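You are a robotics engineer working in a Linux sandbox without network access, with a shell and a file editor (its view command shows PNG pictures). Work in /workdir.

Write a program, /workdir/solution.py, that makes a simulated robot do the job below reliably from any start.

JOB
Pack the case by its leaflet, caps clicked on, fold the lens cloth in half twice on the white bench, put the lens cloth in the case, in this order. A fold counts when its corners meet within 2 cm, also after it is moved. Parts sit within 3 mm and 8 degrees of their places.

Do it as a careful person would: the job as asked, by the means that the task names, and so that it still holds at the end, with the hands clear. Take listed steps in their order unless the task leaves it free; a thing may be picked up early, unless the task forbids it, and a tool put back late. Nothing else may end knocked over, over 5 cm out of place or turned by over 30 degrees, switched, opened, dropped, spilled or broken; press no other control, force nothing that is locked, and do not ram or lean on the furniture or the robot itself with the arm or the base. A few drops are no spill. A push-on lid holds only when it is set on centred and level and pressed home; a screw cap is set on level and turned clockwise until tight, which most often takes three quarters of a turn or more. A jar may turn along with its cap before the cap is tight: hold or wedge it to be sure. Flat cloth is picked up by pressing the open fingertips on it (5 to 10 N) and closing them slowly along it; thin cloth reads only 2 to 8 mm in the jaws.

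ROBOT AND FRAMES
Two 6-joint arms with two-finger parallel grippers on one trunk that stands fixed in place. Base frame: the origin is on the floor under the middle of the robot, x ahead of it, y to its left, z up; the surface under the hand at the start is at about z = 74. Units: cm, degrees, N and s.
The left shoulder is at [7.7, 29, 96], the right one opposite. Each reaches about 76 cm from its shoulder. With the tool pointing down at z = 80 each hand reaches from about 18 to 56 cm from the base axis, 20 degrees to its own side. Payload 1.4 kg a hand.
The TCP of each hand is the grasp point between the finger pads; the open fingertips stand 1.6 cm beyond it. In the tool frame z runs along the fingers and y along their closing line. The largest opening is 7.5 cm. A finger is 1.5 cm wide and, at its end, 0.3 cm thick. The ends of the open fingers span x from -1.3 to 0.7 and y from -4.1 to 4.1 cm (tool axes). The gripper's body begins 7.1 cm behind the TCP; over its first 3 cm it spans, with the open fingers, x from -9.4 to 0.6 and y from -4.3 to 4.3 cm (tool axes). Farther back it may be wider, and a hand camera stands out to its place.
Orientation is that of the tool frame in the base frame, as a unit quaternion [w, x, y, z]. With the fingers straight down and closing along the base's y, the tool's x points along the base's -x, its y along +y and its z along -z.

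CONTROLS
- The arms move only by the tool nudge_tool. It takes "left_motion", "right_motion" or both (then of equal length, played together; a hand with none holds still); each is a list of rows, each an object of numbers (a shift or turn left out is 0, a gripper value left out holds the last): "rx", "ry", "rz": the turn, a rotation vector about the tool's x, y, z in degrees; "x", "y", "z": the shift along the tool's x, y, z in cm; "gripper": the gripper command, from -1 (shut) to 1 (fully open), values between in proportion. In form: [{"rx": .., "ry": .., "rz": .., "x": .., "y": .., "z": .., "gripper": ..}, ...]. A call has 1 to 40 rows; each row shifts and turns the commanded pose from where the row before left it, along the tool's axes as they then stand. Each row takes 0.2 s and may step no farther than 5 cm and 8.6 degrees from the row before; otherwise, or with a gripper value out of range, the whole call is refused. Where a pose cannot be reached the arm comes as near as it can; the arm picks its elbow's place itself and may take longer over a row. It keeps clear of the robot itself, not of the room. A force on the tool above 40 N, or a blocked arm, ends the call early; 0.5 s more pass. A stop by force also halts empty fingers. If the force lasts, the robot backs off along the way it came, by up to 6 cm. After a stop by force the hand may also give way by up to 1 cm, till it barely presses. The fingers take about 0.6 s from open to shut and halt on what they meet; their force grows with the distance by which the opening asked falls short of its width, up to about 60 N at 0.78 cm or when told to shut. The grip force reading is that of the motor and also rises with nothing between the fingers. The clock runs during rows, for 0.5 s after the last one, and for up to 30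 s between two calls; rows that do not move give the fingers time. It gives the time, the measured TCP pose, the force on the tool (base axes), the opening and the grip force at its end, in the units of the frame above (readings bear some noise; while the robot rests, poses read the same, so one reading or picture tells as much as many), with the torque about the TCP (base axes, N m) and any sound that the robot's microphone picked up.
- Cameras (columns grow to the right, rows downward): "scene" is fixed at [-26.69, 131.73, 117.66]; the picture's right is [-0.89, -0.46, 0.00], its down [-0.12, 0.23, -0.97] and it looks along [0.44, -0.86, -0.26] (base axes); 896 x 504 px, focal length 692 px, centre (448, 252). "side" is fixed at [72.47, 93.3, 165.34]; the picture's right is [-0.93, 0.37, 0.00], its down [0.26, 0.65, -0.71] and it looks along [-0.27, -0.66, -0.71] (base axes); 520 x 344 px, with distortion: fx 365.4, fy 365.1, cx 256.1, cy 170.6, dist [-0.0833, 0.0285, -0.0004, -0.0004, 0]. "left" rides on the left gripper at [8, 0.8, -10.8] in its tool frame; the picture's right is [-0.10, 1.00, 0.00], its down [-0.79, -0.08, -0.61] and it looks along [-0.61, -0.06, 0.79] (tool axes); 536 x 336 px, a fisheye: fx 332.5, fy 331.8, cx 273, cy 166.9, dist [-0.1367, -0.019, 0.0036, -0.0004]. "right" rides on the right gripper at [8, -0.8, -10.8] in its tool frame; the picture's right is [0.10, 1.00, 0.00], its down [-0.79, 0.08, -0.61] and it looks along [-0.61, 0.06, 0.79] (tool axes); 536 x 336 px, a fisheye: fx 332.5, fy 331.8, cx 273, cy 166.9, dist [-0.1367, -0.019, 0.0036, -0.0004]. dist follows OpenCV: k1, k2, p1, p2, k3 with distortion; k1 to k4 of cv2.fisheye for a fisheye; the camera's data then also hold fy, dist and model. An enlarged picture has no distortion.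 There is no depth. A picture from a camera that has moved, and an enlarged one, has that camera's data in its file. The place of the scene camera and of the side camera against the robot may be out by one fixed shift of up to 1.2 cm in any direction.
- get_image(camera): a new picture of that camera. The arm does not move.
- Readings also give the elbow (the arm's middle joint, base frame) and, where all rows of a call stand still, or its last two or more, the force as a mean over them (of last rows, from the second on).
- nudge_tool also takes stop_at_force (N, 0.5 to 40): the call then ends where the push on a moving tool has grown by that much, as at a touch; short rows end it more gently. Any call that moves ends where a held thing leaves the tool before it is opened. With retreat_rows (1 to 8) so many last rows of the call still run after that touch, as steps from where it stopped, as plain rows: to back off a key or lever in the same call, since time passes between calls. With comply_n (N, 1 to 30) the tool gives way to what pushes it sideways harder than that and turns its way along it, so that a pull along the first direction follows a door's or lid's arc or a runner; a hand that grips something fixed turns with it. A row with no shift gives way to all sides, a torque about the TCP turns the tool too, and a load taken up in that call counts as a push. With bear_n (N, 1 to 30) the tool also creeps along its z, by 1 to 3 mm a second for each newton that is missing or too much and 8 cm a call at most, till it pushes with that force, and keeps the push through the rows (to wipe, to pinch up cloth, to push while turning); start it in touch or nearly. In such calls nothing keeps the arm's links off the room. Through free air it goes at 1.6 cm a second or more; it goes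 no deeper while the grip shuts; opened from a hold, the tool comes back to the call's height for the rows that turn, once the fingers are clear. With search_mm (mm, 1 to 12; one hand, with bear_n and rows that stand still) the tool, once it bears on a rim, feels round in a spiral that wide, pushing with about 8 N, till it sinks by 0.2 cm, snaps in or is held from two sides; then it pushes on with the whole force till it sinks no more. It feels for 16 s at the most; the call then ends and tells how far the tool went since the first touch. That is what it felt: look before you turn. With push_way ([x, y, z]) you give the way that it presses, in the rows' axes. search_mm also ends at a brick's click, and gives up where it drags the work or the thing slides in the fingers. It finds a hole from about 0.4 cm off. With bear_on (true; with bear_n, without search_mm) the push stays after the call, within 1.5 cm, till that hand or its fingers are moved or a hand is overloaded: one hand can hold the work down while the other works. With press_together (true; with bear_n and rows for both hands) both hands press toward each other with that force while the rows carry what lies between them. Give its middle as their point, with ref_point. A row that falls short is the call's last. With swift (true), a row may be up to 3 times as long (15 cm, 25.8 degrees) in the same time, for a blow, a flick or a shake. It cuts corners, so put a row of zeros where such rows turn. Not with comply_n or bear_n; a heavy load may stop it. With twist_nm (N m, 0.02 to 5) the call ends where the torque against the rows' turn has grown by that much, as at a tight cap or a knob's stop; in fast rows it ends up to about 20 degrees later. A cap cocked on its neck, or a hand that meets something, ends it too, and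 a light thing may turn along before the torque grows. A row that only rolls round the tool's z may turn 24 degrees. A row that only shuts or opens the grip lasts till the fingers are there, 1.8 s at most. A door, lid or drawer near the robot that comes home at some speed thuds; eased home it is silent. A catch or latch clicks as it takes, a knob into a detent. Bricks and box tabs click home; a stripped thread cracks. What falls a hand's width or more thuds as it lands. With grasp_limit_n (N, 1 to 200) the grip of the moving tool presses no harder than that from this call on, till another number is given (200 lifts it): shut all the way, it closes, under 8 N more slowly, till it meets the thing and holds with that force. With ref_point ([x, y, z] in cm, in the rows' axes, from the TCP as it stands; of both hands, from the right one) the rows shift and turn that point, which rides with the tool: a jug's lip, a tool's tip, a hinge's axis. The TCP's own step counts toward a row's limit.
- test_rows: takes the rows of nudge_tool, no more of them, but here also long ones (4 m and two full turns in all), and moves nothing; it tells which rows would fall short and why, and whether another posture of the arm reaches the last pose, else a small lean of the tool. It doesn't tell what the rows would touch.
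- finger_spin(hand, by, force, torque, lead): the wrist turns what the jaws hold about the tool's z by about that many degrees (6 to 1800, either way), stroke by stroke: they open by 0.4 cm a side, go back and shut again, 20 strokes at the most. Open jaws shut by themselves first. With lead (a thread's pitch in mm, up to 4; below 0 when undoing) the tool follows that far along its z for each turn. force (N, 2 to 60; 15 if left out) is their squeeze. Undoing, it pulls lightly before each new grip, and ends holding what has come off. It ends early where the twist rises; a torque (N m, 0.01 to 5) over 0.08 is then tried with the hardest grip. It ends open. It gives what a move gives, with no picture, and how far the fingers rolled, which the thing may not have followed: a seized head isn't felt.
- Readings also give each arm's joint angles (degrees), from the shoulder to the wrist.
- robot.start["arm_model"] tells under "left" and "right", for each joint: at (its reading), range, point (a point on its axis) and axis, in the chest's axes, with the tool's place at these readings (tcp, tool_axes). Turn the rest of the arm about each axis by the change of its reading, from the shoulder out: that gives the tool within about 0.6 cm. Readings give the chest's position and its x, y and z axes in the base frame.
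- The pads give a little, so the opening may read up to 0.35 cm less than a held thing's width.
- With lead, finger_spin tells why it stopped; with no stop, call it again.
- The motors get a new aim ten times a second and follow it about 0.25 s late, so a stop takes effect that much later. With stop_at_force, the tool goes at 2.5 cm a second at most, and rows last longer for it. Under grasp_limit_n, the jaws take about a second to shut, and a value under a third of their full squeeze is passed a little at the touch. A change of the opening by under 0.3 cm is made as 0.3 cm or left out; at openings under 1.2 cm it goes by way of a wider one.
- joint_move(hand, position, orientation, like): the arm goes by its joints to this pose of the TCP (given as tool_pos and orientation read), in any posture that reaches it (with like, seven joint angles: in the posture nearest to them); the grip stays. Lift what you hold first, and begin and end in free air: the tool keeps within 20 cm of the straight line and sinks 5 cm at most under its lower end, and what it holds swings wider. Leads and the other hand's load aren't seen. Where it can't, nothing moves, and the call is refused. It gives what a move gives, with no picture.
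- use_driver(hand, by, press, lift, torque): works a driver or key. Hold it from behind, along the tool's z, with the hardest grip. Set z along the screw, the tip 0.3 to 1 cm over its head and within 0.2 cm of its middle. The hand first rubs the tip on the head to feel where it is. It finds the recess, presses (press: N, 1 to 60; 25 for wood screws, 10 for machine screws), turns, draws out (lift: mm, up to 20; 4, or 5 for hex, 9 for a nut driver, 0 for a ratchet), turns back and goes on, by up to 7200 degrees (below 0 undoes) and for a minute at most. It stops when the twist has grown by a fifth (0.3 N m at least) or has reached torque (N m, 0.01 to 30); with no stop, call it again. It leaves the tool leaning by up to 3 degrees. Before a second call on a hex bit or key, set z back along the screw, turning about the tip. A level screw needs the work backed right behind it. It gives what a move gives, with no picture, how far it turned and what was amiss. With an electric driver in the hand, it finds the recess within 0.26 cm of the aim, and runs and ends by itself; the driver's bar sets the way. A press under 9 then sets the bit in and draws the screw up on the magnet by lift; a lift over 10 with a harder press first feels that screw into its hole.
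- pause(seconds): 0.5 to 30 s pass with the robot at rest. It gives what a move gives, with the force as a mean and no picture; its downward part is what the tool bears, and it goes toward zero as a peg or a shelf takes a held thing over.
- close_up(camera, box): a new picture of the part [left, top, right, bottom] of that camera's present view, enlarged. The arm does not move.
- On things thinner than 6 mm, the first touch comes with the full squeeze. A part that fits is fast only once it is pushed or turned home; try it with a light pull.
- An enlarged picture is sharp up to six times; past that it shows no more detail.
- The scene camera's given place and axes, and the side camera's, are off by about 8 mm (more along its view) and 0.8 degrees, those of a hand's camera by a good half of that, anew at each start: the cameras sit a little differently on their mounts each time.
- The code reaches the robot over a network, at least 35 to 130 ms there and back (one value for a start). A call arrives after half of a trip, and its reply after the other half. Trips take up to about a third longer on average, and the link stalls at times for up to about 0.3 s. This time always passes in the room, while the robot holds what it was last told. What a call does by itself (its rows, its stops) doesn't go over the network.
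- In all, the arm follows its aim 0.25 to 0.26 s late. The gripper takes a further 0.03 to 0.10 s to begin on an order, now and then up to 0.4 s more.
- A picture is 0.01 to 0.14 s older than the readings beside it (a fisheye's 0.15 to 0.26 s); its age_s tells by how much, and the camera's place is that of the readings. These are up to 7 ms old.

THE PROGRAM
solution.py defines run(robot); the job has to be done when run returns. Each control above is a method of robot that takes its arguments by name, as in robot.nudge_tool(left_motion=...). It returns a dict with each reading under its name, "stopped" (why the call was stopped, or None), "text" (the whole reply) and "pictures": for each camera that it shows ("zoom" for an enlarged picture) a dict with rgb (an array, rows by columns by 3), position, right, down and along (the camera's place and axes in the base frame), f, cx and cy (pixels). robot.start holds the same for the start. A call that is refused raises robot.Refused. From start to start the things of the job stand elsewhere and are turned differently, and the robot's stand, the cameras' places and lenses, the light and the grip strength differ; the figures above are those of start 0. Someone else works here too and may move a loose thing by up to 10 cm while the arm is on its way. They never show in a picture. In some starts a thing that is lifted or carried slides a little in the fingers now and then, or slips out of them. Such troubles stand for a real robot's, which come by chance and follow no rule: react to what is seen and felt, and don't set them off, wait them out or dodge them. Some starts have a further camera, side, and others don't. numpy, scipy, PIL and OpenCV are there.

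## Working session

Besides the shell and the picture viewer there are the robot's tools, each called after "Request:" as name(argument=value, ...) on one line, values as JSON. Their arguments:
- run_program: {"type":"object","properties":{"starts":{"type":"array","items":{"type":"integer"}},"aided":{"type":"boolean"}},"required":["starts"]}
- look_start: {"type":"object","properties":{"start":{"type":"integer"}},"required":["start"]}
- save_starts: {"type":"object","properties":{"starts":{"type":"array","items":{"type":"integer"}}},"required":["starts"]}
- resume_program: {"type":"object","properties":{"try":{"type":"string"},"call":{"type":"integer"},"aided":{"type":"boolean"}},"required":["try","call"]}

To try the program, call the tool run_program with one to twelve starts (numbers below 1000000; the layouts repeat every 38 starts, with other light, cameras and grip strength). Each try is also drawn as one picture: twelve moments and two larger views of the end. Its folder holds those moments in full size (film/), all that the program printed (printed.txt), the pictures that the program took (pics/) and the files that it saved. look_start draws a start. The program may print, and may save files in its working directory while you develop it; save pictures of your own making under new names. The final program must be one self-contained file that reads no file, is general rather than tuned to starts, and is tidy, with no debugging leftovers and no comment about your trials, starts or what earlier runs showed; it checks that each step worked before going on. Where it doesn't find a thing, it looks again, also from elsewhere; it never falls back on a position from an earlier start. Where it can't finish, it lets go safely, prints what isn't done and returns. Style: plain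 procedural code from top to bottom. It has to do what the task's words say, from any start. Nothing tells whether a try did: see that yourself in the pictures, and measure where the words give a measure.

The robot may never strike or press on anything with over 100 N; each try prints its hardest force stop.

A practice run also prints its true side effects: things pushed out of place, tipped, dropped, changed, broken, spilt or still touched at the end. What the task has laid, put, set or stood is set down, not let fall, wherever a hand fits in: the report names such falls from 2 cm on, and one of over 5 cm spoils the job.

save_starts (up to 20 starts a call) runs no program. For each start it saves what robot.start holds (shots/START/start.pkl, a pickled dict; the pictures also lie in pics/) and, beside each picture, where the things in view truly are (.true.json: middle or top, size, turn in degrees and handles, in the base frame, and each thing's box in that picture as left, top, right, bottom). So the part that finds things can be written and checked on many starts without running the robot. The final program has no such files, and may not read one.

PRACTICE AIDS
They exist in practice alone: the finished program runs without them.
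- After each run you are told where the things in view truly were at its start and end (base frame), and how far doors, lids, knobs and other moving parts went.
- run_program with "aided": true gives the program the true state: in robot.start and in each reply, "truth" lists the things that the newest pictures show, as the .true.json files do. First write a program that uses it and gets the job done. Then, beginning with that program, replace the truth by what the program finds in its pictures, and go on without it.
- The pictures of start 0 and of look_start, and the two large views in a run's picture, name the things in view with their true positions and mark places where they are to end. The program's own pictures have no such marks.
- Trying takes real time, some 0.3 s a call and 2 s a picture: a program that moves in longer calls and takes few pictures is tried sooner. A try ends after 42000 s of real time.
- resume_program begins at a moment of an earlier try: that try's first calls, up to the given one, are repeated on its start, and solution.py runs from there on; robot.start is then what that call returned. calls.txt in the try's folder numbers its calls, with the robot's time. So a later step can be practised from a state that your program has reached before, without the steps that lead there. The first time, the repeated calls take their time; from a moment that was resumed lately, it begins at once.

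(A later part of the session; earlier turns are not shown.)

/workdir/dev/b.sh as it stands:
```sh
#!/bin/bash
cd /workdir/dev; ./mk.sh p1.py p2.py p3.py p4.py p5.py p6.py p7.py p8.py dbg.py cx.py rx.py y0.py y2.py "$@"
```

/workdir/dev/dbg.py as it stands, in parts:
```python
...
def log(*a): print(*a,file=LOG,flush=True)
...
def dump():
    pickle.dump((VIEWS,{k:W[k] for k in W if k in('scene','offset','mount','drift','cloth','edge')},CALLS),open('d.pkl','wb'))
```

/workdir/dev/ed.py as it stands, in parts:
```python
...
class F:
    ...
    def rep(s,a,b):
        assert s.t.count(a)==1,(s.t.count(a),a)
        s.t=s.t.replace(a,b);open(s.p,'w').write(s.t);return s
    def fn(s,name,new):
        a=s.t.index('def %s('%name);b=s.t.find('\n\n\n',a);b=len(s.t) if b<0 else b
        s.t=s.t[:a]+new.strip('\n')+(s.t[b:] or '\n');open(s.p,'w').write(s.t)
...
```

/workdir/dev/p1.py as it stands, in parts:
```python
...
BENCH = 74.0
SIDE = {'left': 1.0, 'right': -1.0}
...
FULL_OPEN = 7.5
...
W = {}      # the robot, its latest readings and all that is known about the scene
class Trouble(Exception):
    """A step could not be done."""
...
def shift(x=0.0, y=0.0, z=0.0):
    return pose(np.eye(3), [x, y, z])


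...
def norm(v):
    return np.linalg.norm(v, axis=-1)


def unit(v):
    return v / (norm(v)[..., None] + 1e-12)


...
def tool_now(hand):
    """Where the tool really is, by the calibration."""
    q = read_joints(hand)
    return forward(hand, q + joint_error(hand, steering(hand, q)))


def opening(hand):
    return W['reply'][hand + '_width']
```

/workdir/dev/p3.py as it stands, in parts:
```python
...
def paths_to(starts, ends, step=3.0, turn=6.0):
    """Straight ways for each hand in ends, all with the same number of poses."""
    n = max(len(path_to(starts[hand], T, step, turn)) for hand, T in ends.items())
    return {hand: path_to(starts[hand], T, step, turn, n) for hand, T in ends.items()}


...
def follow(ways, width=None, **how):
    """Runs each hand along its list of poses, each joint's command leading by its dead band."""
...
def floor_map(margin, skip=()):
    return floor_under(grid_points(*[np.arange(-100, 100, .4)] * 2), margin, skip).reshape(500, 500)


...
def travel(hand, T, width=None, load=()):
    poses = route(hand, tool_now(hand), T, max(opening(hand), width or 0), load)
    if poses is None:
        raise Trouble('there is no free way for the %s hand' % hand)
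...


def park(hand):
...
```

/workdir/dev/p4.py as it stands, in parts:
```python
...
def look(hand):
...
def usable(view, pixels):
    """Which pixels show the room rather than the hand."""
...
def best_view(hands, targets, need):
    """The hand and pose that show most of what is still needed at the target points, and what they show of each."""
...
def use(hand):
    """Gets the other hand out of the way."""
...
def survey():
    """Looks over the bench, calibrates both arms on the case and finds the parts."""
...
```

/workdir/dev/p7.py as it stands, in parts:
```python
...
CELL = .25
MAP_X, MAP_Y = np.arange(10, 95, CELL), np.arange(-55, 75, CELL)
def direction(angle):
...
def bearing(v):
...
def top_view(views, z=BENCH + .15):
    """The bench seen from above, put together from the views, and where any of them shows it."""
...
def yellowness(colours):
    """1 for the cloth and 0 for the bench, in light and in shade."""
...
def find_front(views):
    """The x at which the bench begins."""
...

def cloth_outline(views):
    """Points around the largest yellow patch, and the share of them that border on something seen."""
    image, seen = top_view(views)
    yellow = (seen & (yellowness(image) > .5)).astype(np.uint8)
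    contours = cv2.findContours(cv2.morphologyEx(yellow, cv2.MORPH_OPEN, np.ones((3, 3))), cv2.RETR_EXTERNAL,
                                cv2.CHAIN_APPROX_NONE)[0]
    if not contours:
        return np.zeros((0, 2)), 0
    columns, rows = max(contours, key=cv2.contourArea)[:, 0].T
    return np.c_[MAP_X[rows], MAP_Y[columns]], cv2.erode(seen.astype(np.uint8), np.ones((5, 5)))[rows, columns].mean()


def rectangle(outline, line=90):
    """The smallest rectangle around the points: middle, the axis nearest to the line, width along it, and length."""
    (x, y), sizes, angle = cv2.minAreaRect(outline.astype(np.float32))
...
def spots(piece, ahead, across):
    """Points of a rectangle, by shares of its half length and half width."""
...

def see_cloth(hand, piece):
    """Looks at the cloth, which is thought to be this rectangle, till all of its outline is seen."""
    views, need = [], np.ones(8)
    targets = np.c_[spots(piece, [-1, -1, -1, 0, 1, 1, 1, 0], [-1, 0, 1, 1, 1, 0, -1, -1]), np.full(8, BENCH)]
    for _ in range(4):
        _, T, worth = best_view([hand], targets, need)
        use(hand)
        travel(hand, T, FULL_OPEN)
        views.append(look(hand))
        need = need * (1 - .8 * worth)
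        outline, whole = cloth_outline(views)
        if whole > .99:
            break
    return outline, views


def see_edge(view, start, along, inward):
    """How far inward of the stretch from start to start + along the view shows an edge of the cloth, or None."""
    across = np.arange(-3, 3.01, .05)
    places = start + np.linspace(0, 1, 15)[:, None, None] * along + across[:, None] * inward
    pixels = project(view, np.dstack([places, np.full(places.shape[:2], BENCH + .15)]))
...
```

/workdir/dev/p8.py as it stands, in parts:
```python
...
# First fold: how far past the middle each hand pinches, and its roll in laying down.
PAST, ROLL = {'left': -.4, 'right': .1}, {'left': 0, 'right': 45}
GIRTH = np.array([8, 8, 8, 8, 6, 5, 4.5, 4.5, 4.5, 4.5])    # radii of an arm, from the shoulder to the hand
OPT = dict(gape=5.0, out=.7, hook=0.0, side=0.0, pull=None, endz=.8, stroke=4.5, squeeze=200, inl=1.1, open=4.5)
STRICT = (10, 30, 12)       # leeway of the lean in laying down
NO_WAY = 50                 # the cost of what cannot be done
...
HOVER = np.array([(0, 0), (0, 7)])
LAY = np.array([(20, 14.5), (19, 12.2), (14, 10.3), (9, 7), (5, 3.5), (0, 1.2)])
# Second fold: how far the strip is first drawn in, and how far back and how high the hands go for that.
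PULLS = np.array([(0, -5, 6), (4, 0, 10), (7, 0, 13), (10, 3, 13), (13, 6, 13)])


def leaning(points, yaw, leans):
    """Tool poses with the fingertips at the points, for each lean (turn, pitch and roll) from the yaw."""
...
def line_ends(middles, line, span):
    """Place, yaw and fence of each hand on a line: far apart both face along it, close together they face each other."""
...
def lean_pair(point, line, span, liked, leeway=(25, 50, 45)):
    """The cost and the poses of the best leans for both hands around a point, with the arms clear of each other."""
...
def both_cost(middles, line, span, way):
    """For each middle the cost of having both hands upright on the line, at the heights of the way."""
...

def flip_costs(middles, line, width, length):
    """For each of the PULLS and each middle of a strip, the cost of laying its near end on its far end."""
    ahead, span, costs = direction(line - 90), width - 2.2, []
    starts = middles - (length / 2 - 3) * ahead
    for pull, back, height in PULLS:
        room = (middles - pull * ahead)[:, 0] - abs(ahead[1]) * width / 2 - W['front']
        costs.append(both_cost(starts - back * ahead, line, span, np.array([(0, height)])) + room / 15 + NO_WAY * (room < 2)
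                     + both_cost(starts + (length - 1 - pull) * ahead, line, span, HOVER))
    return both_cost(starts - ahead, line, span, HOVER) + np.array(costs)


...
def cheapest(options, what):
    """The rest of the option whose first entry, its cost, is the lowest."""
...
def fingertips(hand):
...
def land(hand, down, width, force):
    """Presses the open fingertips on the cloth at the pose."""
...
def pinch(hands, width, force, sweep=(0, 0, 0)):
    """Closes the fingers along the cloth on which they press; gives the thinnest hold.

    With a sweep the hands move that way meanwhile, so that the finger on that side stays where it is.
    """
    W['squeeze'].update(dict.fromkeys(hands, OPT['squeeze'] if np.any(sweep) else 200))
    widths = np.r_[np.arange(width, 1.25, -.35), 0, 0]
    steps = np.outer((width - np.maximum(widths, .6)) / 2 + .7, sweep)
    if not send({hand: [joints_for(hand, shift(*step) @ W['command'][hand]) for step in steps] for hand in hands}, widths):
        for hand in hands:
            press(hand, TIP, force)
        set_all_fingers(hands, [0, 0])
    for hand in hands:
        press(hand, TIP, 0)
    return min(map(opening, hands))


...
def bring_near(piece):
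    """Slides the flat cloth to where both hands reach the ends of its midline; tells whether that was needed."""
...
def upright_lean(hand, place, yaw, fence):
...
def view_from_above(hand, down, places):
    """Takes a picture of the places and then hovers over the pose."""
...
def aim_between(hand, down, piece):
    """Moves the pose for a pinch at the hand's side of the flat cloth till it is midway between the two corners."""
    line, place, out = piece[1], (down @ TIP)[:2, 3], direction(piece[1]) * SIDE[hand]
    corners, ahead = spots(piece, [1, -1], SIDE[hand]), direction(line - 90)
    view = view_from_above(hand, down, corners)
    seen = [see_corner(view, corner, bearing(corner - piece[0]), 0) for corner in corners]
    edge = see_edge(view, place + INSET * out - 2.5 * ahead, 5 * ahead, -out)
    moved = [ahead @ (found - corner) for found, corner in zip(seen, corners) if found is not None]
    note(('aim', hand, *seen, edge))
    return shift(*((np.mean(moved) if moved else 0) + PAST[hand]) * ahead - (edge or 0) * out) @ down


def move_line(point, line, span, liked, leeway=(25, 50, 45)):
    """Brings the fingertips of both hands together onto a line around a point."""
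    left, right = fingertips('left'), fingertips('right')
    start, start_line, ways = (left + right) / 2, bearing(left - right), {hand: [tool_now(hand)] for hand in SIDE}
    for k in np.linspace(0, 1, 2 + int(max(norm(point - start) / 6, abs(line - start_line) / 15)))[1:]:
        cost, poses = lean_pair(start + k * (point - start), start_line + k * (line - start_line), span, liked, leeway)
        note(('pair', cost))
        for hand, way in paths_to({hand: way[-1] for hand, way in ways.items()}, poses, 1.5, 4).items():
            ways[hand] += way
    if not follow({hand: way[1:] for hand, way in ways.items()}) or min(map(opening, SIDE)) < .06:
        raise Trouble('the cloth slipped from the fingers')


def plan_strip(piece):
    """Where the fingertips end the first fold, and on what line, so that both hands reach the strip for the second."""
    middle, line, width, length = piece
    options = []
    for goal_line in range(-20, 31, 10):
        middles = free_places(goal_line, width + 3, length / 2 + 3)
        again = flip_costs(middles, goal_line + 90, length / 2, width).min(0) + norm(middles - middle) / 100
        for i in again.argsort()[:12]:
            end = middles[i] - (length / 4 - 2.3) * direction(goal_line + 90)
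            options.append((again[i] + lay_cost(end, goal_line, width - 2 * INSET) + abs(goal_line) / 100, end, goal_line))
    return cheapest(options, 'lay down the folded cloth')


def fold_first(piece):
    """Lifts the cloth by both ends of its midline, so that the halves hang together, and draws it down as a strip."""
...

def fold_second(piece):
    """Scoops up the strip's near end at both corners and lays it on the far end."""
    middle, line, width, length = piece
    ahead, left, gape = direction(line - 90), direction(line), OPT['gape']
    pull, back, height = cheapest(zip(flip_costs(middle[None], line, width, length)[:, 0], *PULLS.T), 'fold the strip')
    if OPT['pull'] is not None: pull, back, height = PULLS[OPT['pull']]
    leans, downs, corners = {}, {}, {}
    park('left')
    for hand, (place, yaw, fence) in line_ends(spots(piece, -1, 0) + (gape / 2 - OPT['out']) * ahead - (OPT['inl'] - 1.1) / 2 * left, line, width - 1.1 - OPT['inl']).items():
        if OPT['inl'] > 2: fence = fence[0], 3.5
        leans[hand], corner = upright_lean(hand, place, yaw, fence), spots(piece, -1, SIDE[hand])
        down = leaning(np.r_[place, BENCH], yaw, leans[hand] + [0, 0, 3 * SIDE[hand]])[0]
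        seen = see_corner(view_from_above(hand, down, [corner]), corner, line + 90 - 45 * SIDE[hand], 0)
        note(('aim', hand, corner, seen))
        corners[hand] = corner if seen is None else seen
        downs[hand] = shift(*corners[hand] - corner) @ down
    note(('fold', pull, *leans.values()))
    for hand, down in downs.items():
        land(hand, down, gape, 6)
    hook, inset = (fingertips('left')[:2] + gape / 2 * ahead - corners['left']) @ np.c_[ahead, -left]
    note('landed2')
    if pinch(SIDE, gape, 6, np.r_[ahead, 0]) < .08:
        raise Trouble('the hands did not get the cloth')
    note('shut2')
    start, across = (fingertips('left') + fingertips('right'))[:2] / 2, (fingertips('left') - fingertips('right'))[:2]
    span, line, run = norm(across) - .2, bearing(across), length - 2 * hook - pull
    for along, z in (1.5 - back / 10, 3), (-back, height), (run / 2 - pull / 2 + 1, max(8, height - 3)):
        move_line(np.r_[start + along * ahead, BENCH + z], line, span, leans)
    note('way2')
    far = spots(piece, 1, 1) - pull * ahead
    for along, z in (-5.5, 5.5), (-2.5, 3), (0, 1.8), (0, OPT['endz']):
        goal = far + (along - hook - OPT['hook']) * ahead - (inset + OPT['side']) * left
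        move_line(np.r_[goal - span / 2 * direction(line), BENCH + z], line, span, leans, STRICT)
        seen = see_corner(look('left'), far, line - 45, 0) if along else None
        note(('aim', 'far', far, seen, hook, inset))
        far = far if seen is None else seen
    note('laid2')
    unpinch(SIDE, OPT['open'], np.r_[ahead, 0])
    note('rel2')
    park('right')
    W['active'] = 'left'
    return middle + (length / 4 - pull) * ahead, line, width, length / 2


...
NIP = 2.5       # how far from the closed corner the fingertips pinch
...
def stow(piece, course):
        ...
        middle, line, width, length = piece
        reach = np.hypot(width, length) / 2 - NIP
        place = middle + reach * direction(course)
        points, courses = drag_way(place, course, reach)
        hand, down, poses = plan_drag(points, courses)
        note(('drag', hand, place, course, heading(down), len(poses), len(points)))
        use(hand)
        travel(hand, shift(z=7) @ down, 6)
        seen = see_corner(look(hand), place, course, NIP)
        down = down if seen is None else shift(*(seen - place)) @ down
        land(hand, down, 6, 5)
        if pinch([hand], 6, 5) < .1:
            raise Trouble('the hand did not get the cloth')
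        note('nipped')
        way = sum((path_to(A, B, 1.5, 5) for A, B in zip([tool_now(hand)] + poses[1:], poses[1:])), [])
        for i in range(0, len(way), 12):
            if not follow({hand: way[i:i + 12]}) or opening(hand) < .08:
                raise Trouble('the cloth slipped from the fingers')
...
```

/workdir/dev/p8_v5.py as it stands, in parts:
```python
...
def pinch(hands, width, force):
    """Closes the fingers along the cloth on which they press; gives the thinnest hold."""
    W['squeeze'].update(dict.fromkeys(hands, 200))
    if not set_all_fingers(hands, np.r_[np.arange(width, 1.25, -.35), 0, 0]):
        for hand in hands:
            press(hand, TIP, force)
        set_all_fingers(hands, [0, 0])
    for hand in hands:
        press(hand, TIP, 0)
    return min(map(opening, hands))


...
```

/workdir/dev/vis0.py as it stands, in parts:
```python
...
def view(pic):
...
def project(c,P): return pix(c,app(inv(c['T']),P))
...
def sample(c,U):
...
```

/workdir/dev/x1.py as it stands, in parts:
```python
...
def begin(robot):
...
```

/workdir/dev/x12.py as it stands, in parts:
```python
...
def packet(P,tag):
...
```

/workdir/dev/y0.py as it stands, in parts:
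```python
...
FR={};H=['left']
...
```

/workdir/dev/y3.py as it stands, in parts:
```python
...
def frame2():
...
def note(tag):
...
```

```bash
cd /workdir/dev; cat p5.py p6.py; cat dbg.py cx.py rx.py y0.py y2.py x22.py ed.py
```

```text
# ---------------------------------------------------------------- packing

ORDER = ('loupe', 'tin', 'blower', 'brush', 'cleaner', 'swab tube', 'tin cap', 'swab cap', 'cleaner cap')
# For each cap: the part it closes, the height of its seat on that part and the height of the neck's top.
CAP = {'tin cap': ('tin', 2.37, 3.2), 'swab cap': ('swab tube', 5.92, 6.86), 'cleaner cap': ('cleaner', 6.04, 7.04)}
# For each part: the radius where it is held, heights of the fingertips over its foot, and the squeeze (N).
HOLD = {'loupe': (1.8, (2.1,), 20), 'tin': (2.3, (1.55,), 20), 'blower': (2.25, (2.3, 3.0), 8),
        'brush': (1.1, (2.4, 3.2), 15), 'cleaner': (1.68, (3.0, 4.3), 20), 'swab tube': (1.28, (3.2, 4.5), 12),
        'tin cap': (2.4, (.25,), 12), 'swab cap': (1.39, (.3,), 12), 'cleaner cap': (1.44, (.6, 1.3), 12)}
PITCHES = (-10, 0, 10, 20, 28, 35, 41, 46, 50, 54)
YAWS = np.arange(-130, 131, 10)


def height_of(name):
    return SHAPE[name][:, 0].max()


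def goal_of(name):
    """Where a part belongs."""
    if name in CAP:
        return W['scene'][CAP[name][0]] @ shift(z=CAP[name][1])
    return W['scene']['case'] @ shift(*POCKET[name][:2], CASE_FLOOR)


def hold_of(name, tip, pitch):
    """The tool's pose in the frame of a part that it holds with its fingertips at this height."""
    s, c = np.sin(np.radians(pitch)), np.cos(np.radians(pitch))
    return tool([-(.9 if name in CAP or name == 'tin' else .5) * s, 0, tip + 1.6 * c + .75 * abs(s)], 0, pitch)


def hold_costs(hand, name, hold, places, spare):
    """For each place the cost of the best yaw at which the hand can hold the part there, and that yaw."""
    poses = np.array([shift(*p) for p in places])[:, None] @ np.array([twist([0, 0, 0, 0, 0, y]) @ hold for y in YAWS])
    room = np.minimum(joint_room(hand, poses), joint_room(hand, shift(z=4) @ poses) + 2)
    cost = np.where(room > 0, .6 * np.exp(-room / 3) + .001 * abs(joints_for(hand, poses)[..., 5]), np.inf)
    fine = np.isfinite(cost)
    if fine.any():
        cost[fine] += crowding(placed_points(poses[fine], hand_points(2 * HOLD[name][0] + spare)), [name])
    return cost.min(1), YAWS[cost.argmin(1)]


def plan_move(name, goal):
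    """The hand, its hold, the yaws at both ends and the place to go to: the goal, or a stop on the way to it."""
    holds = [(hand, hold_of(name, tip, pitch), .05 * (hand != W['active']) + (pitch - 12) ** 2 / 5000)
             for hand in SIDE for tip in HOLD[name][1] for pitch in PITCHES]
    start, extra = W['scene'][name][:3, 3], np.array([h[2] for h in holds])

    def costs(places, spare):
        return np.array([hold_costs(hand, name, hold, places, spare) for hand, hold, _ in holds]).transpose(1, 0, 2)

    (leave, leave_yaw), (arrive, arrive_yaw) = costs([start], 1.6)[..., 0], costs([goal[:3, 3]], .7)[..., 0]
    i = (leave + arrive + extra).argmin()
    excess = leave[i] + arrive[i] - leave.min() - arrive.min() if np.isfinite(leave[i] + arrive[i]) else np.inf
    if excess > .6:
        stops = apply(W['scene']['case'], grid_points(np.arange(-26, 7, 4), np.arange(-30, 27, 4), 0))
        stops = stops[(floor_under(stops, 5.5, [name]) == BENCH) & (norm(stops - start) > 2) & ~on_cloth(stops, 3)]
        pause, pause_yaw = costs(stops, 1.6)
        first, second = pause + (leave + extra)[:, None], pause + (arrive + extra)[:, None]
        k = (first.min(0) + second.min(0)).argmin()
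        j, last = first[:, k].argmin(), second[:, k].argmin()
        if max(leave[j], pause[j, k]) + max(arrive[last], pause[last, k]) + .3 < leave[i] + arrive[i]:
            return holds[j][0], holds[j][1], leave_yaw[j], pause_yaw[j, k], shift(*stops[k])
    if not leave[i] + arrive[i] < 8:
        raise Trouble('no hand can bring the %s to its place' % name)
    W['dbg'] = leave[i], arrive[i], excess
    return holds[i][0], holds[i][1], leave_yaw[i], arrive_yaw[i], goal


def on_cloth(points, margin):
    return np.zeros(len(points), bool)


IN_FINGERS = np.array([.3, .2, .3, 1.5, 5, .001])


def upright(T, yaw):
    return pose(rot([0, 0, yaw]), T[:3, 3])


def see_part(views, name, guess, spread, reaches=(.8, .5, .3, .15, .1)):
    """The part's pose in the views, or None if they do not show it near the guess."""
    T, share, count, _ = fit(views, name, guess, spread, reaches)
    return T if share > .45 and count > 15 else None


def look_at(hand, name):
    """A picture and a close look at a part."""
    view = look(hand)
    return [view, close_look(view, apply(W['scene'][name], [0, 0, height_of(name) / 2 - .5]), height_of(name) / 2 + 3)]


def find_again(names):
    """Seeks parts that are not where they were: first near there, then all over the bench."""
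    middle = W['scene'][names[0]][:3, 3] if names[0] in W['scene'] else None
    views = []
    for places in ([bench_places(middle, 13)] if middle is not None else []) + [bench_places()]:
        targets = places[::37] + [0, 0, 2]
        need = np.ones(len(targets))
        for _ in range(3 if len(places) < 5000 else 6):
            hand, T, worth = best_view(SIDE, targets, need)
            use(hand)
            travel(hand, T, FULL_OPEN)
            views.append(look(hand))
            align(views[-1])
            need = need * (1 - .8 * worth)
            find_parts(views, names, places)
            if all(name in W['scene'] for name in names):
                return
    raise Trouble('the %s is not to be found' % ' and the '.join(n for n in names if n not in W['scene']))


def holds(hand, name):
    return -.9 < opening(hand) - 2 * HOLD[name][0] < .7


def pick(hand, name, hold, yaw):
    """Takes a standing part. Gives its pose in the tool frame, or None if it was not where it had been."""
    width, planned = 2 * HOLD[name][0] + 2, W['scene'][name]
    back = np.clip((height_of(name) + 2.8 - hold[2, 3]) / -hold[2, 2], 4, 9)
    above = upright(planned, yaw) @ hold @ shift(z=-back)
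    cloud = apply(above, hand_points(width))
    travel(hand, shift(z=max(0, (floor_under(cloud, 1.2) + 1.2 - cloud[:, 2]).max())) @ above, width)
    for rise, spread in ((1.0, .8), (0, .3)):
        seen = see_part(look_at(hand, name), name, W['scene'][name], [spread, spread, .15, .001, .001, .001])
        if seen is None or norm(seen[:3, 3] - planned[:3, 3]) > 1.5:
            return None
        W['scene'][name] = seen
        T = shift(z=rise) @ upright(seen, yaw) @ hold
        if rise:
            travel(hand, T)
        else:
            glide(hand, T, .5)
        settle(hand, T, within=(.3, .3, .3, 3, 3, 5) if rise else (.12, .12, .12, 1.2, 1.2, 5))
    grip = inv(tool_now(hand)) @ upright(seen, yaw)
    grip[1, 3] = 0
    W['squeeze'][hand] = HOLD[name][2]
    set_fingers(hand, [0, 0])
    if holds(hand, name):
        glide(hand, shift(z=1.2) @ tool_now(hand), .4)
    if holds(hand, name):
        W['scene'][name] = tool_now(hand) @ grip
        views = look_at(hand, name)
        seen = see_part(views, name, W['scene'][name], IN_FINGERS, (.5, .3, .15, .1))
        return grip if seen is None else inv(views[0]['tool']) @ seen
    return None


def see_held(hand, name, grip, goal_from):
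    """The held part's pose in the tool frame and its goal, both as the hand's camera sees them now."""
    W['scene'][name] = tool_now(hand) @ grip
    views, scene = look_at(hand, name), dict(W['scene'])
    held, share, _, _ = fit(views, name, scene[name], IN_FINGERS / 8, (.15, .1))
    if share < .75:
        slid, better, _, _ = fit(views, name, scene[name], IN_FINGERS * [1, .3, 2, .3, 1, 1], (1, .6, .3, .15, .1))
        if better > share + .1:
            held, share = slid, better
    if share < .4:
        raise Trouble('the %s is not seen in the fingers' % name)
    W['scene'][name] = scene[name] = held
    case, share, _, _ = fit(views, 'case', scene['case'], SAME_CASE, (.8, .4, .2, .15))
    if share > .4:
        W['scene'] = {n: T if n == name else case @ inv(scene['case']) @ T for n, T in scene.items()}
    if name in CAP:
        base = CAP[name][0]
        seen = see_part(views, base, W['scene'][base], [.08, .08, .05, 1.5, 1.5, .001], (.4, .2, .15))
        W['scene'][base] = W['scene'][base] if seen is None else seen
    goal, W['scene'] = goal_from(name), scene
    return inv(views[0]['tool']) @ held, goal


def rise_over(hand, grip, goal):
    return (tool_now(hand) @ grip)[2, 3] - goal[2, 3]


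def press(hand, grip, force):
    """Pushes the frame grip straight down with the force: each joint leads by its share of the load."""
    now = tool_now(hand)
    lever = np.degrees(jacobian(hand, joints_for(hand, now), shift(*(now @ grip)[:3, 3]))[2]) / 100
    lead = -force * lever / STIFFNESS
    start, end = joints_for(hand, W['command'][hand]), read_joints(hand) + W['sag'][hand] + lead + SLACK * np.tanh(lead)
    return send({hand: [start + (end - start) * k for k in (.34, .67, 1, 1)]})


def insert(hand, name, grip, yaw):
    """Sets the held part into its pocket or onto its neck. Gives the grip and the goal as last seen."""
    entry = CAP[name][2] - CAP[name][1] if name in CAP else FOAM_TOP - CASE_FLOOR
    over = height_of(CAP[name][0]) - CAP[name][1] if name in CAP else entry
    travel(hand, shift(z=over + 1.2) @ upright(goal_of(name), yaw) @ inv(grip), load=(name, apply(grip, part_points(name))))
    for aside in ((0, 0), (0, 0), (.25, 0), (-.25, 0), (0, .25), (0, -.25), (.45, 0), (-.45, 0)):
        for rise in (entry + .45, entry + .3):
            grip, goal = see_held(hand, name, grip, goal_of)
            goal = upright(goal, yaw) @ shift(*aside)
            if rise_over(hand, grip, goal) > rise + .5:
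                settle(hand, shift(z=over + .7) @ goal, grip, (.2, .2, .5, 2, 2, 6), 3)
                glide(hand, shift(z=rise) @ goal @ inv(grip), .5)
            settle(hand, shift(z=rise) @ goal, grip, (.07, .07, .2, 1.5, 1.5, 6))
        glide(hand, shift(z=-.3) @ goal @ inv(grip), .3)
        if name in CAP or rise_over(hand, grip, goal) < entry - .6:
            return grip, goal
        glide(hand, shift(z=entry + .6) @ goal @ inv(grip), .5)
    raise Trouble('the %s does not go in' % name)


def click_on(hand, name, grip, goal):
    """Presses a held cap harder and harder till it snaps on."""
    W['squeeze'][hand] = 35
    set_fingers(hand, [0])
    see_held(hand, name, grip, goal_of)
    for force in range(4, 33, 4):
        if 'snap' in W['heard'] or not press(hand, grip, force):
            break
    press(hand, grip, 0)
    see_held(hand, name, grip, goal_of)
    return 'snap' in W['heard']


def let_go(hand, name):
    """Opens the fingers a little and lifts them off the part."""
    set_fingers(hand, [2 * HOLD[name][0] + .9] * 2)
    W['squeeze'][hand] = 200
    T = tool_now(hand)
    glide(hand, T @ shift(z=-np.clip((W['scene'][name][2, 3] + height_of(name) + 2.5 - T[2, 3]) / -T[2, 2], 4, 8)), 1)


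def set_down(hand, name, grip, place):
    """Stands the held part on the bench."""
    travel(hand, shift(z=1.2) @ place @ inv(grip), load=(name, apply(grip, part_points(name))))
    grip, _ = see_held(hand, name, grip, lambda _: place)
    settle(hand, shift(z=.6) @ place, grip, (.5, .5, .3, 1.2, 1.2, 8))
    glide(hand, shift(z=-.3) @ place @ inv(grip), .3)
    W['scene'][name] = shift(*(tool_now(hand) @ grip)[:2, 3], BENCH)
    let_go(hand, name)


def pack(name):
    for attempt in range(6):
        goal = goal_of(name)
        hand, hold, yaw, end_yaw, end = plan_move(name, goal)
        use(hand)
        grip = pick(hand, name, hold, yaw)
        if grip is None:
            let_go(hand, name)
            find_again([name])
            continue
        if end is not goal:
            set_down(hand, name, grip, upright(end, end_yaw))
            continue
        W['heard'] = ''
        grip, goal = insert(hand, name, grip, end_yaw)
        if name in CAP:
            click_on(hand, name, grip, goal)
        W['scene'][name] = goal_of(name)
        let_go(hand, name)
        look_at(hand, name)
        return


import pickle,os,time,traceback,inspect,sys
np.set_printoptions(precision=2,suppress=True,linewidth=180)
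LOG=open('log.txt','w');VIEWS=[];CALLS=[]
def log(*a): print(*a,file=LOG,flush=True)
def begin(robot):
    W.update({'robot':robot,'reply':robot.start,'scene':{},'offset':{h:np.zeros(6) for h in SIDE},'drift':{h:np.zeros(3) for h in SIDE},'mount':{h:np.eye(4) for h in SIDE},'command':{},'sag':{h:np.zeros(6) for h in SIDE},'squeeze':{h:200 for h in SIDE},'heard':'','last view':{},'open view':{},'active':None})
def pack_view(v):
    v={k:a for k,a in v.items() if k not in('free','hulls')};v['image']=cv2.imencode('.png',(v['image']*v['white']).round().astype(np.uint8))[1];return v
def who(k=2): return sys._getframe(k).f_code.co_name
_make_view=make_view
def make_view(*a):
    v=_make_view(*a);v['id']=len(VIEWS);v['scene']=dict(W['scene']);v['n']=len(CALLS);VIEWS.append(pack_view(v));CALLS.append(None);return v
_call=call
def call(tool_name,**a):
    r=_call(tool_name,**a);CALLS.append({k:v for k,v in r.items() if k not in('pictures','truth')})
    extra=[l for l in r['text'].split('\n') if l.strip() and not l.startswith(('left_','right_','chest','time_s','left joints allow','right joints allow','stops so far'))]
    if r['stopped'] or extra: log('   !',len(CALLS),r['stopped'],' '.join(extra)[:200])
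    return r
_fit=fit
def fit(views,name,guess,spread,reaches):
    r=_fit(views,name,guess,spread,reaches)
    if who() not in('see_case','align','find_parts'): log(f'   fit v{views[0].get("id")} {name} {r[1]:.2f} {r[2]}',between(guess,r[0]),who(3 if who()=='see_part' else 2))
    return r
_settle=settle
def settle(hand,goal,grip=np.eye(4),*a,**k):
    n=len(CALLS);ok=_settle(hand,goal,grip,*a,**k);log('   settle',ok,len(CALLS)-n,miss_of(hand,goal,grip));return ok
_plan_move=plan_move
def plan_move(name,goal):
    r=_plan_move(name,goal);log(len(CALLS),W['reply']['time_s'],'PLAN',name,r[0],'pitch',heading(r[1])[1].round(),'z',r[1][2,3].round(1),r[2],r[3],'' if r[4] is goal else r[4][:3,3]);return r
_see_held=see_held
def see_held(hand,name,grip,goal_from):
    g,goal=_see_held(hand,name,grip,goal_from);P=tool_now(hand)@g;log('   held-goal',P[:3,3]-goal[:3,3],'tilt',np.degrees(P[:2,2]),np.degrees(goal[:2,2]),who());return g,goal
_rise_over=rise_over
def rise_over(hand,*a):
    r=_rise_over(hand,*a);log('   rise',round(r,2),'w',opening(hand),W['reply'][hand+'_gripper_force']);return r
def dump():
    pickle.dump((VIEWS,{k:W[k] for k in W if k in('scene','offset','mount','drift','cloth','edge')},CALLS),open('d.pkl','wb'))
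import glob
START=int(os.getcwd().split('start')[-1]) if 'start' in os.getcwd() else 0
def save(tag,im): cv2.imwrite(f'z{len(glob.glob("z*.png")):02d}_{tag}.png',im)
def true_cloth(tag=None,pic=False):
    r=W['robot'].get_image(camera='scene');t=[t for t in r.get('truth',[]) if t['name']=='lens cloth']
    if not t: return None
    c=np.array(t[0]['own_corners'])
    if tag: log(tag,c.round(1).tolist(),'open',t[0]['lies_open'],'top',t[0]['top_z'],'gaps',np.array([norm(c[i]-c[i-1]) for i in range(4)]).round(1))
    if pic:
        p=r['pictures']['scene'];e=np.r_[c.mean(0)[:2],79]-p['position'];u=p['cx']+p['f']*(e@p['right'])/(e@p['along']);v=p['cy']+p['f']*(e@p['down'])/(e@p['along']);u=int(np.clip(u,130,766));v=int(np.clip(v,80,424))
        save(tag,W['robot'].close_up(camera='scene',box=[u-130,v-80,u+130,v+80])['pictures']['zoom']['rgb'][...,::-1])
    return c
def shot(tag,hand):
    v=look(hand);save(tag+hand[0],(v['image']*v['white']).clip(0,255).astype(np.uint8)[:,60:480,::-1]);return v
def topdump(tag,views,outline):
    im,seen=top_view(views);im=(im[...,::-1]*190).clip(0,255).astype(np.uint8);c=outline.mean(0);i,j=int((c[0]-10)/CELL),int((c[1]+55)/CELL)
    im=np.pad(im,((90,90),(90,90),(0,0)))[i+20:i+160,j+20:j+160][::-1,::-1];save(tag,cv2.resize(im,None,fx=2,fy=2))
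    R=rectangle(outline);log(tag,'rect',R[0],np.array(R[1:]),len(views))
def spread(tag,pic=False):
    c=true_cloth(None if not pic else tag,pic);d=norm(c[:,None]-c[None]);log('  ',tag,'adj',np.array([d[i,i-1] for i in range(4)]).round(1),'diag',round(d[0,2],1),round(d[1,3],1),'mean',c.mean(0).round(1));return c
def resume(robot,run):
    begin(robot);_,S,_=pickle.load(open(f'/workdir/runs/{run}/d.pkl','rb'));W.update(S);W['front']=W['scene']['case'][0,3]-28.3
    for h in SIDE: anchor(h,read_pose(h))
    for h in SIDE:
        W['open view'][h]=look(h)
def state(tag,hands=SIDE,pic=False):
    true_cloth(tag,pic);log('   tips',*[fingertips(h) for h in hands],*[opening(h) for h in hands],*[np.array(W['reply'][h+'_wrist_force']) for h in hands])
def note(tag): pass
FR={};H=['left']
def uv(tag,pic=False):
    r=true_cloth();c=r[:,:2]-FR['o'];d=norm(r[:,None]-r[None])
    if pic: scenepic(tag,(r.mean(0)+fingertips(H[0]))/2)
    t=fingertips(H[0]);log(f'{tag:8s} u',(c@FR['u']).round(1),'v',(c@FR['v']).round(1),'z',(r[:,2]-74).round(1),'max',d.max().round(1),'w',opening(H[0]),'tip',np.r_[(t[:2]-FR['o'])@np.c_[FR['u'],FR['v']],t[2]-74].round(1));return r
def scenepic(tag,at,cam=None,half=(110,95)):
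    cam=cam or ('side' if 'side' in W['robot'].start.get('pictures',{}) and 0 else 'scene')
    p=W['robot'].get_image(camera=cam)['pictures'][cam];e=at-p['position'];u=p['cx']+p['f']*(e@p['right'])/(e@p['along']);v=p['cy']+p['f']*(e@p['down'])/(e@p['along']);h,w=p['rgb'].shape[:2];a,b=half;u=int(np.clip(u,a,w-a));v=int(np.clip(v,b,h-b))
    save(tag,W['robot'].close_up(camera=cam,box=[u-a,v-b,u+a,v+b])['pictures']['zoom']['rgb'][...,::-1])
def zoom(tag,r=7,back=2,hand=None):
    hand=hand or H[0];v=look(hand);z=close_look(v,apply(tool_now(hand),[back,0,1.0]),r);save(tag,(z['image']*z['white']).clip(0,255).astype(np.uint8)[...,::-1])
def touch(hand,down,force):
    glide(hand,shift(z=1.2)@down,1.5);settle(hand,shift(z=1.2)@down,within=(.2,.2,.4,.7,.7,3));glide(hand,shift(z=-.2)@down,.4);bear_down(hand,force);W['squeeze'][hand]=200
def sweep(hand,C,widths,offsets):
    return send({hand:[joints_for(hand,shift(*o)@C) for o in offsets]},widths)
FR={};H=['right'];V={};MOCK=os.getcwd().startswith('/tmp/mock')
def uv(tag,pic=False):
    r=true_cloth()
    if r is None: log(tag,'no truth');return
    c=r[:,:2]-r[:,:2].mean(0);d=norm(r[:,None]-r[None]);u=FR['u'];v=FR['v']
    if FR.get('follow'): u=unit(fingertips(W['active'])[:2]-r[:,:2].mean(0));v=np.array([-u[1],u[0]]);tag+=' %4d'%bearing(u)
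    if pic: scenepic(tag,r.mean(0)+[0,0,5 if r[:,2].mean()>76 else 2],half=(90,80))
    log(f'{tag:12s} u',(c@u).round(1),'v',(c@v).round(1),'z',(r[:,2]-74).round(1),'max',d.max().round(1) if d.max()<15 else np.array([d[0,3],d[1,2]]).round(1),'w',opening('left'),opening('right'),len(CALLS));return r
def note(tag):
    if type(tag)==tuple:
        if tag[0] in('fold','drag','cost') or tag[0]=='pair' and tag[1]>6: log(*tag)
    elif 'u' in FR:
        if tag in('pinched','step15','rel','nipped','dragged','left'): uv(tag)
        if tag=='pinched' and FR.get('second'): zoom('E',7,0,'left')
        if tag=='nipped': zoom('O',8,0,W['active'])
def vary(downs): return downs
def packet(P,tag,hand='left'):
    o,views=see_cloth(hand,P);Q=rectangle(o,P[1]);topdump(tag,views,o)
    return P if MOCK else Q
def run(robot):
    begin(robot)
    try:
        views=survey();o,whole=cloth_outline(views);W['front']=find_front(views)
        for name in ORDER:
            if MOCK: W['scene'][name]=goal_of(name)
            else: pack(name)
        dump();log('PACKED call',len(CALLS))
        W['floor']=floor_map(1.5);P=rectangle(o)
        for attempt in range(4):
            o,views=see_cloth('left',P);P=rectangle(o)
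            if attempt==3 or not bring_near(P): break
        true_cloth('flat');end,line=plan_strip(P);FR.update(u=direction(line+180),v=direction(line+90))
        Q=packet(fold(P,dict(left=1.2,right=1.2),end,line,1),'strip');dump();log('STRIP call',len(CALLS),Q)
        FR.update(u=direction(0),v=direction(90),second=1)
        Q=packet(fold(Q,dict(left=.6,right=1.2),*plan_packet(Q),-1),'packet');dump();log('PACKET call',len(CALLS),Q)
        FR['follow']=1
        Q=stow(Q,Q[1]+45);packet(Q,'bay','right');true_cloth('end');park('right')
    except Exception: log(traceback.format_exc());print('FAILED',traceback.format_exc()[-100:])
    dump()
import sys
class F:
    def __init__(s,p): s.p='/workdir/dev/'+p;s.t=open(s.p).read()
    def rep(s,a,b):
        assert s.t.count(a)==1,(s.t.count(a),a)
        s.t=s.t.replace(a,b);open(s.p,'w').write(s.t);return s
    def fn(s,name,new):
        a=s.t.index('def %s('%name);b=s.t.find('\n\n\n',a);b=len(s.t) if b<0 else b
        s.t=s.t[:a]+new.strip('\n')+(s.t[b:] or '\n');open(s.p,'w').write(s.t)
    def add(s,new): s.t=s.t.rstrip('\n')+'\n\n\n'+new.strip('\n')+'\n\n\n';open(s.p,'w').write(s.t)
```

```bash
cd /workdir/dev; cp p7.py p7_v6.py; cp p8.py p8_v6.py; cat > e1.py <<'EOF'
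from ed import F
f=F('p7.py')
f.fn('cloth_outline','''
def cloth_outline(views):
    """Points around the largest yellow patch, and those of them beyond which nothing is seen."""
    image, seen = top_view(views)
    yellow = (seen & (yellowness(image) > .5)).astype(np.uint8)
    contours = cv2.findContours(cv2.morphologyEx(yellow, cv2.MORPH_OPEN, np.ones((3, 3))), cv2.RETR_EXTERNAL,
                                cv2.CHAIN_APPROX_NONE)[0]
    contour = max(contours, key=cv2.contourArea, default=None)
    if contour is None or cv2.contourArea(contour) * CELL ** 2 < 35:
        return np.zeros((0, 2)), np.zeros((0, 2))
    columns, rows = contour[:, 0].T
    outline = np.c_[MAP_X[rows], MAP_Y[columns]]
    return outline, outline[cv2.erode(seen.astype(np.uint8), np.ones((5, 5)))[rows, columns] == 0]
''')
f=F('p7.py')
f.fn('see_cloth','''
def see_cloth(hand, piece):
    """Looks at the cloth, which is thought to be this rectangle, till all of its outline is seen."""
    views, need = [], np.ones(8)
    targets = spots(piece, [-1, -1, -1, 0, 1, 1, 1, 0], [-1, 0, 1, 1, 1, 0, -1, -1])
    for attempt in range(8):
        hand, T, worth = best_view([hand] if attempt < 4 else SIDE, np.c_[targets, np.full(len(need), BENCH)], need)
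        use(hand)
        travel(hand, T, FULL_OPEN)
        views.append(look(hand))
        outline, unsure = cloth_outline(views)
        if len(unsure) < .01 * len(outline):
            return outline, views
        need = need * (1 - .8 * worth)
        if len(unsure):
            unsure = unsure[::1 + len(unsure) // 8]
            targets = np.vstack([targets, unsure + 3 * unit(unsure - outline.mean(0))])
            need = np.r_[need / 3, np.ones(len(unsure))]
    raise Trouble('the cloth is not in plain sight')
''')
f=F('p7.py')
f.fn('see_corner','''
def see_corner(view, place, course, leg=1.5, height=.15):
    """The corner of the cloth that lies near the place and points along the course, or None if it is hidden.

    It is the corner of the right angle that just holds the cloth's tip, over legs of the given length.
    """
    steps = np.arange(-3 - leg, 4, .05)
    places = place + steps[:, None, None] * direction(course - 45) + steps[:, None] * direction(course + 45)
    pixels = project(view, np.dstack([places, np.full(places.shape[:2], BENCH + height)]))
    seen = usable(view, pixels)
    yellow = ((yellowness(sample(view['image'], pixels)) > .5) & seen).astype(np.uint8)
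    cells = np.argwhere(cv2.morphologyEx(yellow, cv2.MORPH_OPEN, np.ones((5, 5))))
    if not len(cells):
        return None
    i, j = cells[cells.sum(1) > cells.sum(1).max() - leg / .05].max(0)
    plain = 10 < min(i, j) and max(i, j) < len(steps) - 6 and seen[norm(places - places[i, j]) < .7].all()
    return places[i, j] if plain else None
''')
f=F('p8.py')
f.rep("{'left': -.4, 'right': .1}","{'left': .4, 'right': -.1}")
f.rep("OPT = dict(gape=5.0, out=.7, hook=0.0, side=0.0, pull=None, endz=.8, stroke=4.5, squeeze=200, inl=1.1, open=4.5)\n","OPT = dict(gape=6.5, out=.7, hook=.35, side=.3, endz=.8, open=3)\n")
f.rep("""# Second fold: how far the strip is first drawn in, and how far back and how high the hands go for that.
PULLS = np.array([(0, -5, 6), (4, 0, 10), (7, 0, 13), (10, 3, 13), (13, 6, 13)])
""","""PULL = 13.0                 # how far the strip is drawn in as its near end is lifted
""")
f.fn('flip_costs','''
def flip_costs(middles, line, width, length):
    """For each middle of a strip, the cost of laying its near end on its far end."""
    ahead, span = direction(line - 90), width - 2.2
    starts = middles - (length / 2 - 3) * ahead
    room = (middles - PULL * ahead)[:, 0] - abs(ahead[1]) * width / 2 - W['front']
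    return (both_cost(starts - ahead, line, span, HOVER) + both_cost(starts - 4 * ahead, line, span, np.array([(0, 13)]))
            + both_cost(starts + (length - 1 - PULL) * ahead, line, span, HOVER) + room / 15 + NO_WAY * (room < 2))
''')
f=F('p8.py')
f.rep("flip_costs(middles, goal_line + 90, length / 2, width).min(0)","flip_costs(middles, goal_line + 90, length / 2, width)")
f.rep("dict.fromkeys(hands, OPT['squeeze'] if np.any(sweep) else 200)","dict.fromkeys(hands, 200)")
f.fn('unpinch','''
def unpinch(hands, width):
    """Opens the fingers and lifts them off."""
    widths = np.minimum(np.arange(1.3, width + 1, .6), width)
    follow({hand: [tool_now(hand)] * len(widths) for hand in hands}, widths)
    follow(paths_to({hand: tool_now(hand) for hand in hands}, {hand: shift(z=6) @ tool_now(hand) for hand in hands}, 1))
''')
f=F('p8.py')
f.rep("see_corner(view, corner, bearing(corner - piece[0]), 0)","see_corner(view, corner, bearing(corner - piece[0]))")
f.fn('move_line','''
def move_line(point, line, span, liked, leeway=(25, 50, 45), width=None):
    """Brings the fingertips of both hands together onto a line around a point; with a width they open on the way."""
    left, right = fingertips('left'), fingertips('right')
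    start, start_line, ways = (left + right) / 2, bearing(left - right), {hand: [tool_now(hand)] for hand in SIDE}
    for k in np.linspace(0, 1, 2 + int(max(norm(point - start) / 6, abs(line - start_line) / 15)))[1:]:
        cost, poses = lean_pair(start + k * (point - start), start_line + k * (line - start_line), span, liked, leeway)
        note(('pair', cost))
        for hand, way in paths_to({hand: way[-1] for hand, way in ways.items()}, poses, .4 if width else 1.5, 4).items():
            ways[hand] += way
    widths = width and np.minimum(opening('left') + .7 * np.arange(2, len(ways['left']) + 1), width)
    if not follow({hand: way[1:] for hand, way in ways.items()}, widths) or min(map(opening, SIDE)) < .06:
        raise Trouble('the cloth slipped from the fingers')
''')
f=F('p8.py')
f.fn('fold_second','''
def fold_second(piece):
    """Scoops up the strip's near end at both corners, lays it on the far end and strokes it flat."""
    middle, line, width, length = piece
    axes, gape = direction(line + np.array([-90, 0])), OPT['gape']
    ahead, heights = axes[0], {'left': .15, 'right': .7}
    cheapest([flip_costs(middle[None], line, width, length)], 'fold the strip')
    leans, downs, corners = {}, {}, {}
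    park('left')
    for hand, (place, yaw, fence) in line_ends(spots(piece, -1, 0) + (gape / 2 - OPT['out']) * ahead, line, width - 2.2).items():
        leans[hand], corner = upright_lean(hand, place, yaw, fence), spots(piece, -1, SIDE[hand])
        down = leaning(np.r_[place, BENCH], yaw, leans[hand] + [0, 0, 3 * SIDE[hand]])[0]
        seen = see_corner(view_from_above(hand, down, [corner]), corner, line + 90 - 45 * SIDE[hand])
        note(('aim', hand, corner, seen))
        corners[hand] = corner if seen is None else seen
        downs[hand] = shift(*corners[hand] - corner) @ down
    note(('fold', *leans.values()))
    for hand, down in downs.items():
        land(hand, down, gape, 6)
    # Where each hand has to end, seen from the far corner on its side: at the mirror image of its hold.
    mirrored = {hand: ((fingertips(hand)[:2] - corners[hand]) @ axes.T + [gape / 2 - OPT['hook'], -OPT['side']]) * [-1, 1] @ axes
                for hand in SIDE}
    note('landed2')
    if pinch(SIDE, gape, 6, np.r_[ahead, 0]) < .08:
        raise Trouble('the hands did not get the cloth')
    note('shut2')
    start, across = (fingertips('left') + fingertips('right'))[:2] / 2, (fingertips('left') - fingertips('right'))[:2]
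    span = norm(across) - .2
    for along, z in (.9, 3), (-6, 13), (-3.5, 10):
        move_line(np.r_[start + along * ahead, BENCH + z], bearing(across), span, leans)
    note('way2')
    far = {hand: spots(piece, 1, SIDE[hand]) - PULL * ahead for hand in SIDE}
    for along, z in (-5.5, 5.5), (-2.5, 3), (0, 1.8), (0, OPT['endz']):
        left, right = (far[hand] + mirrored[hand] for hand in SIDE)
        end_line = np.clip(bearing(left - right), line - 10, line + 10)
        end = left - span / 2 * direction(end_line)
        move_line(np.r_[end + along * ahead, BENCH + z], end_line, span, leans, STRICT)
        for hand in SIDE if 1 < z < 4 else ():
            seen = see_corner(look(hand), far[hand], line - 90 + 45 * SIDE[hand], height=heights[hand])
            note(('aim', 'far', hand, far[hand], seen, mirrored[hand] @ axes.T))
            if seen is not None:
                far = {'right': far['right'] + seen - far[hand], 'left': far['left'], hand: seen}
    note('laid2')
    end = end + (2 - mirrored['left'] @ ahead) * ahead
    move_line(np.r_[end, BENCH + OPT['endz']], end_line, span, leans, STRICT, OPT['open'])
    note('stroked2')
    move_line(np.r_[end, BENCH + 7], end_line, span + 2, leans)
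    note('rel2')
    park('right')
    W['active'] = 'left'
    return far['left'] - [length / 4, width / 2] @ axes, line, width, length / 2
''')
f=F('p8.py')
f.rep("""        seen = see_corner(look(hand), place, course, NIP)
        down = down if seen is None else shift(*(seen - place)) @ down""","""        corner = place + NIP * direction(course)
        seen = see_corner(look(hand), corner, course, 4, .7)
        down = down if seen is None else shift(*seen - corner) @ down""")
EOF
python3 e1.py
cat > x26.py <<'EOF'


def run(robot):
    begin(robot)
    try:
        views=survey();o,_=cloth_outline(views);W['front']=find_front(views)
        W['floor']=floor_map(1.5);P=rectangle(o)
        for attempt in range(4):
            o,views=see_cloth('left',P);P=rectangle(o)
            if attempt==3 or not bring_near(P): break
        dump();log('FLAT call',len(CALLS),P)
        Q=packet(fold_first(P),'strip');dump();log('STRIP call',len(CALLS),Q);frame2();FR['pics']=('rel2',)
        Q=packet(fold_second(Q),'packet');dump();log('PACKET call',len(CALLS),Q)
    except Exception: log(traceback.format_exc());print('FAILED',traceback.format_exc()[-100:])
    dump()
EOF
./b.sh y3.py x26.py; time timeout 550 python3 mock.py 23; tail -40 /tmp/mock/log.txt
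```

```text
fold 1 gap 28.4 28.3 shear -0.5 -0.5
rel2 u [ 14.3 -13.8 -14.3  13.8] v [ 14.2  14.2 -14.2 -14.2] max 40.3
MOCK 23 done 74 calls 221 s sim 54 s real
cost reach the cloth with both hands -0.5
FLAT call 38 (array([50.67, 27.95]), 74.05460357666016, 27.59023666381836, 27.933635711669922)
cost lay down the folded cloth 1.4
cost look at the cloth 0.7
aim right [60.42 10.35] [33.57 18.23] -0.37809165466856437
cost look at the cloth 0.5
aim left [67.9  37.43] [40.9  45.35] -0.19098673537217284
fold [47.19 11.39] -10 [ 0. 35.  0.] [ 0. 15.  0.]
   settle True 0 [ 0.02  0.05  0.16  0.16 -0.06  0.06]
   settle True 0 [ 0.03  0.04  0.12  0.03 -0.12 -0.  ]
strip rect [50.63 27.95] [74.05 27.69 27.93] 3
STRIP call 71 (array([48., 16.]), 80, 13.966817855834961, 27.59023666381836)
o [60.6 10.4] 74.62866283662967
strip   u [28.6  0.5  0.  28.1] v [28.4 28.3  0.  -0. ] z [0.1 0.1 0.1 0.1] max 40.3 w 7.5 3.5 [21.9 19.5 16.4] [-63.9  21.   24.3] 71
cost fold the strip 1.0
cost look at the cloth 0.7
aim right [33.2  11.52] None
cost look at the cloth 0.7
aim left [35.63 25.27] None
fold [ 0. 35.  0.] [ 0. 25.  0.]
   settle True 0 [ 0.03  0.04  0.13  0.12 -0.09  0.  ]
   settle True 0 [ 0.05 -0.    0.08 -0.01 -0.15  0.  ]
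landed2 u [28.6  0.5  0.  28.1] v [28.4 28.3  0.  -0. ] z [0.1 0.1 0.1 0.1] max 40.3 w 6.5 6.5 [ 6.9 26.9  0. ] [-8.3 25.6 -0. ] 84
shut2   u [28.6  0.5  0.  28.1] v [28.4 28.3  0.  -0. ] z [0.1 0.1 0.1 0.1] max 40.3 w 0.2 0.2 [ 7.4 23.2  0. ] [-7.8 21.7 -0. ] 87
way2    u [28.6  0.5  0.  28.1] v [28.4 28.3  0.  -0. ] z [0.1 0.1 0.1 0.1] max 40.3 w 0.2 0.2 [ 6.9 26.7  9.9] [-8.1 25.2  9.9] 90
aim far left [50.   22.74] None [-3.97 -1.19]
aim far right [47.57  8.98] None [-3.85 -2.52]
aim far left [50.   22.74] None [-3.97 -1.19]
aim far right [47.57  8.98] None [-3.85 -2.52]
laid2   u [28.6  0.5  0.  28.1] v [28.4 28.3  0.  -0. ] z [0.1 0.1 0.1 0.1] max 40.3 w 0.2 0.2 [ 7.5 17.4  0.7] [-7.5 15.8  0.7] 98
stroked2 u [28.6  0.5  0.  28.1] v [28.4 28.3  0.  -0. ] z [0.1 0.1 0.1 0.1] max 40.3 w 3.0 3.0 [ 8.2 11.4  0.7] [-7.   9.9  0.7] 99
rel2    u [28.6  0.5  0.  28.1] v [28.4 28.3  0.  -0. ] z [0.1 0.1 0.1 0.1] max 40.3 w 3.0 3.0 [ 9.1 11.5  6.9] [-8.   9.8  6.8] 100
packet rect [50.7  27.96] [74.05 27.69 27.93] 3
PACKET call 107 (array([41.99, 17.06]), 80, 13.966817855834961, 13.79511833190918)
real	0m55.020s
user	1m12.388s
sys	0m3.463s
```

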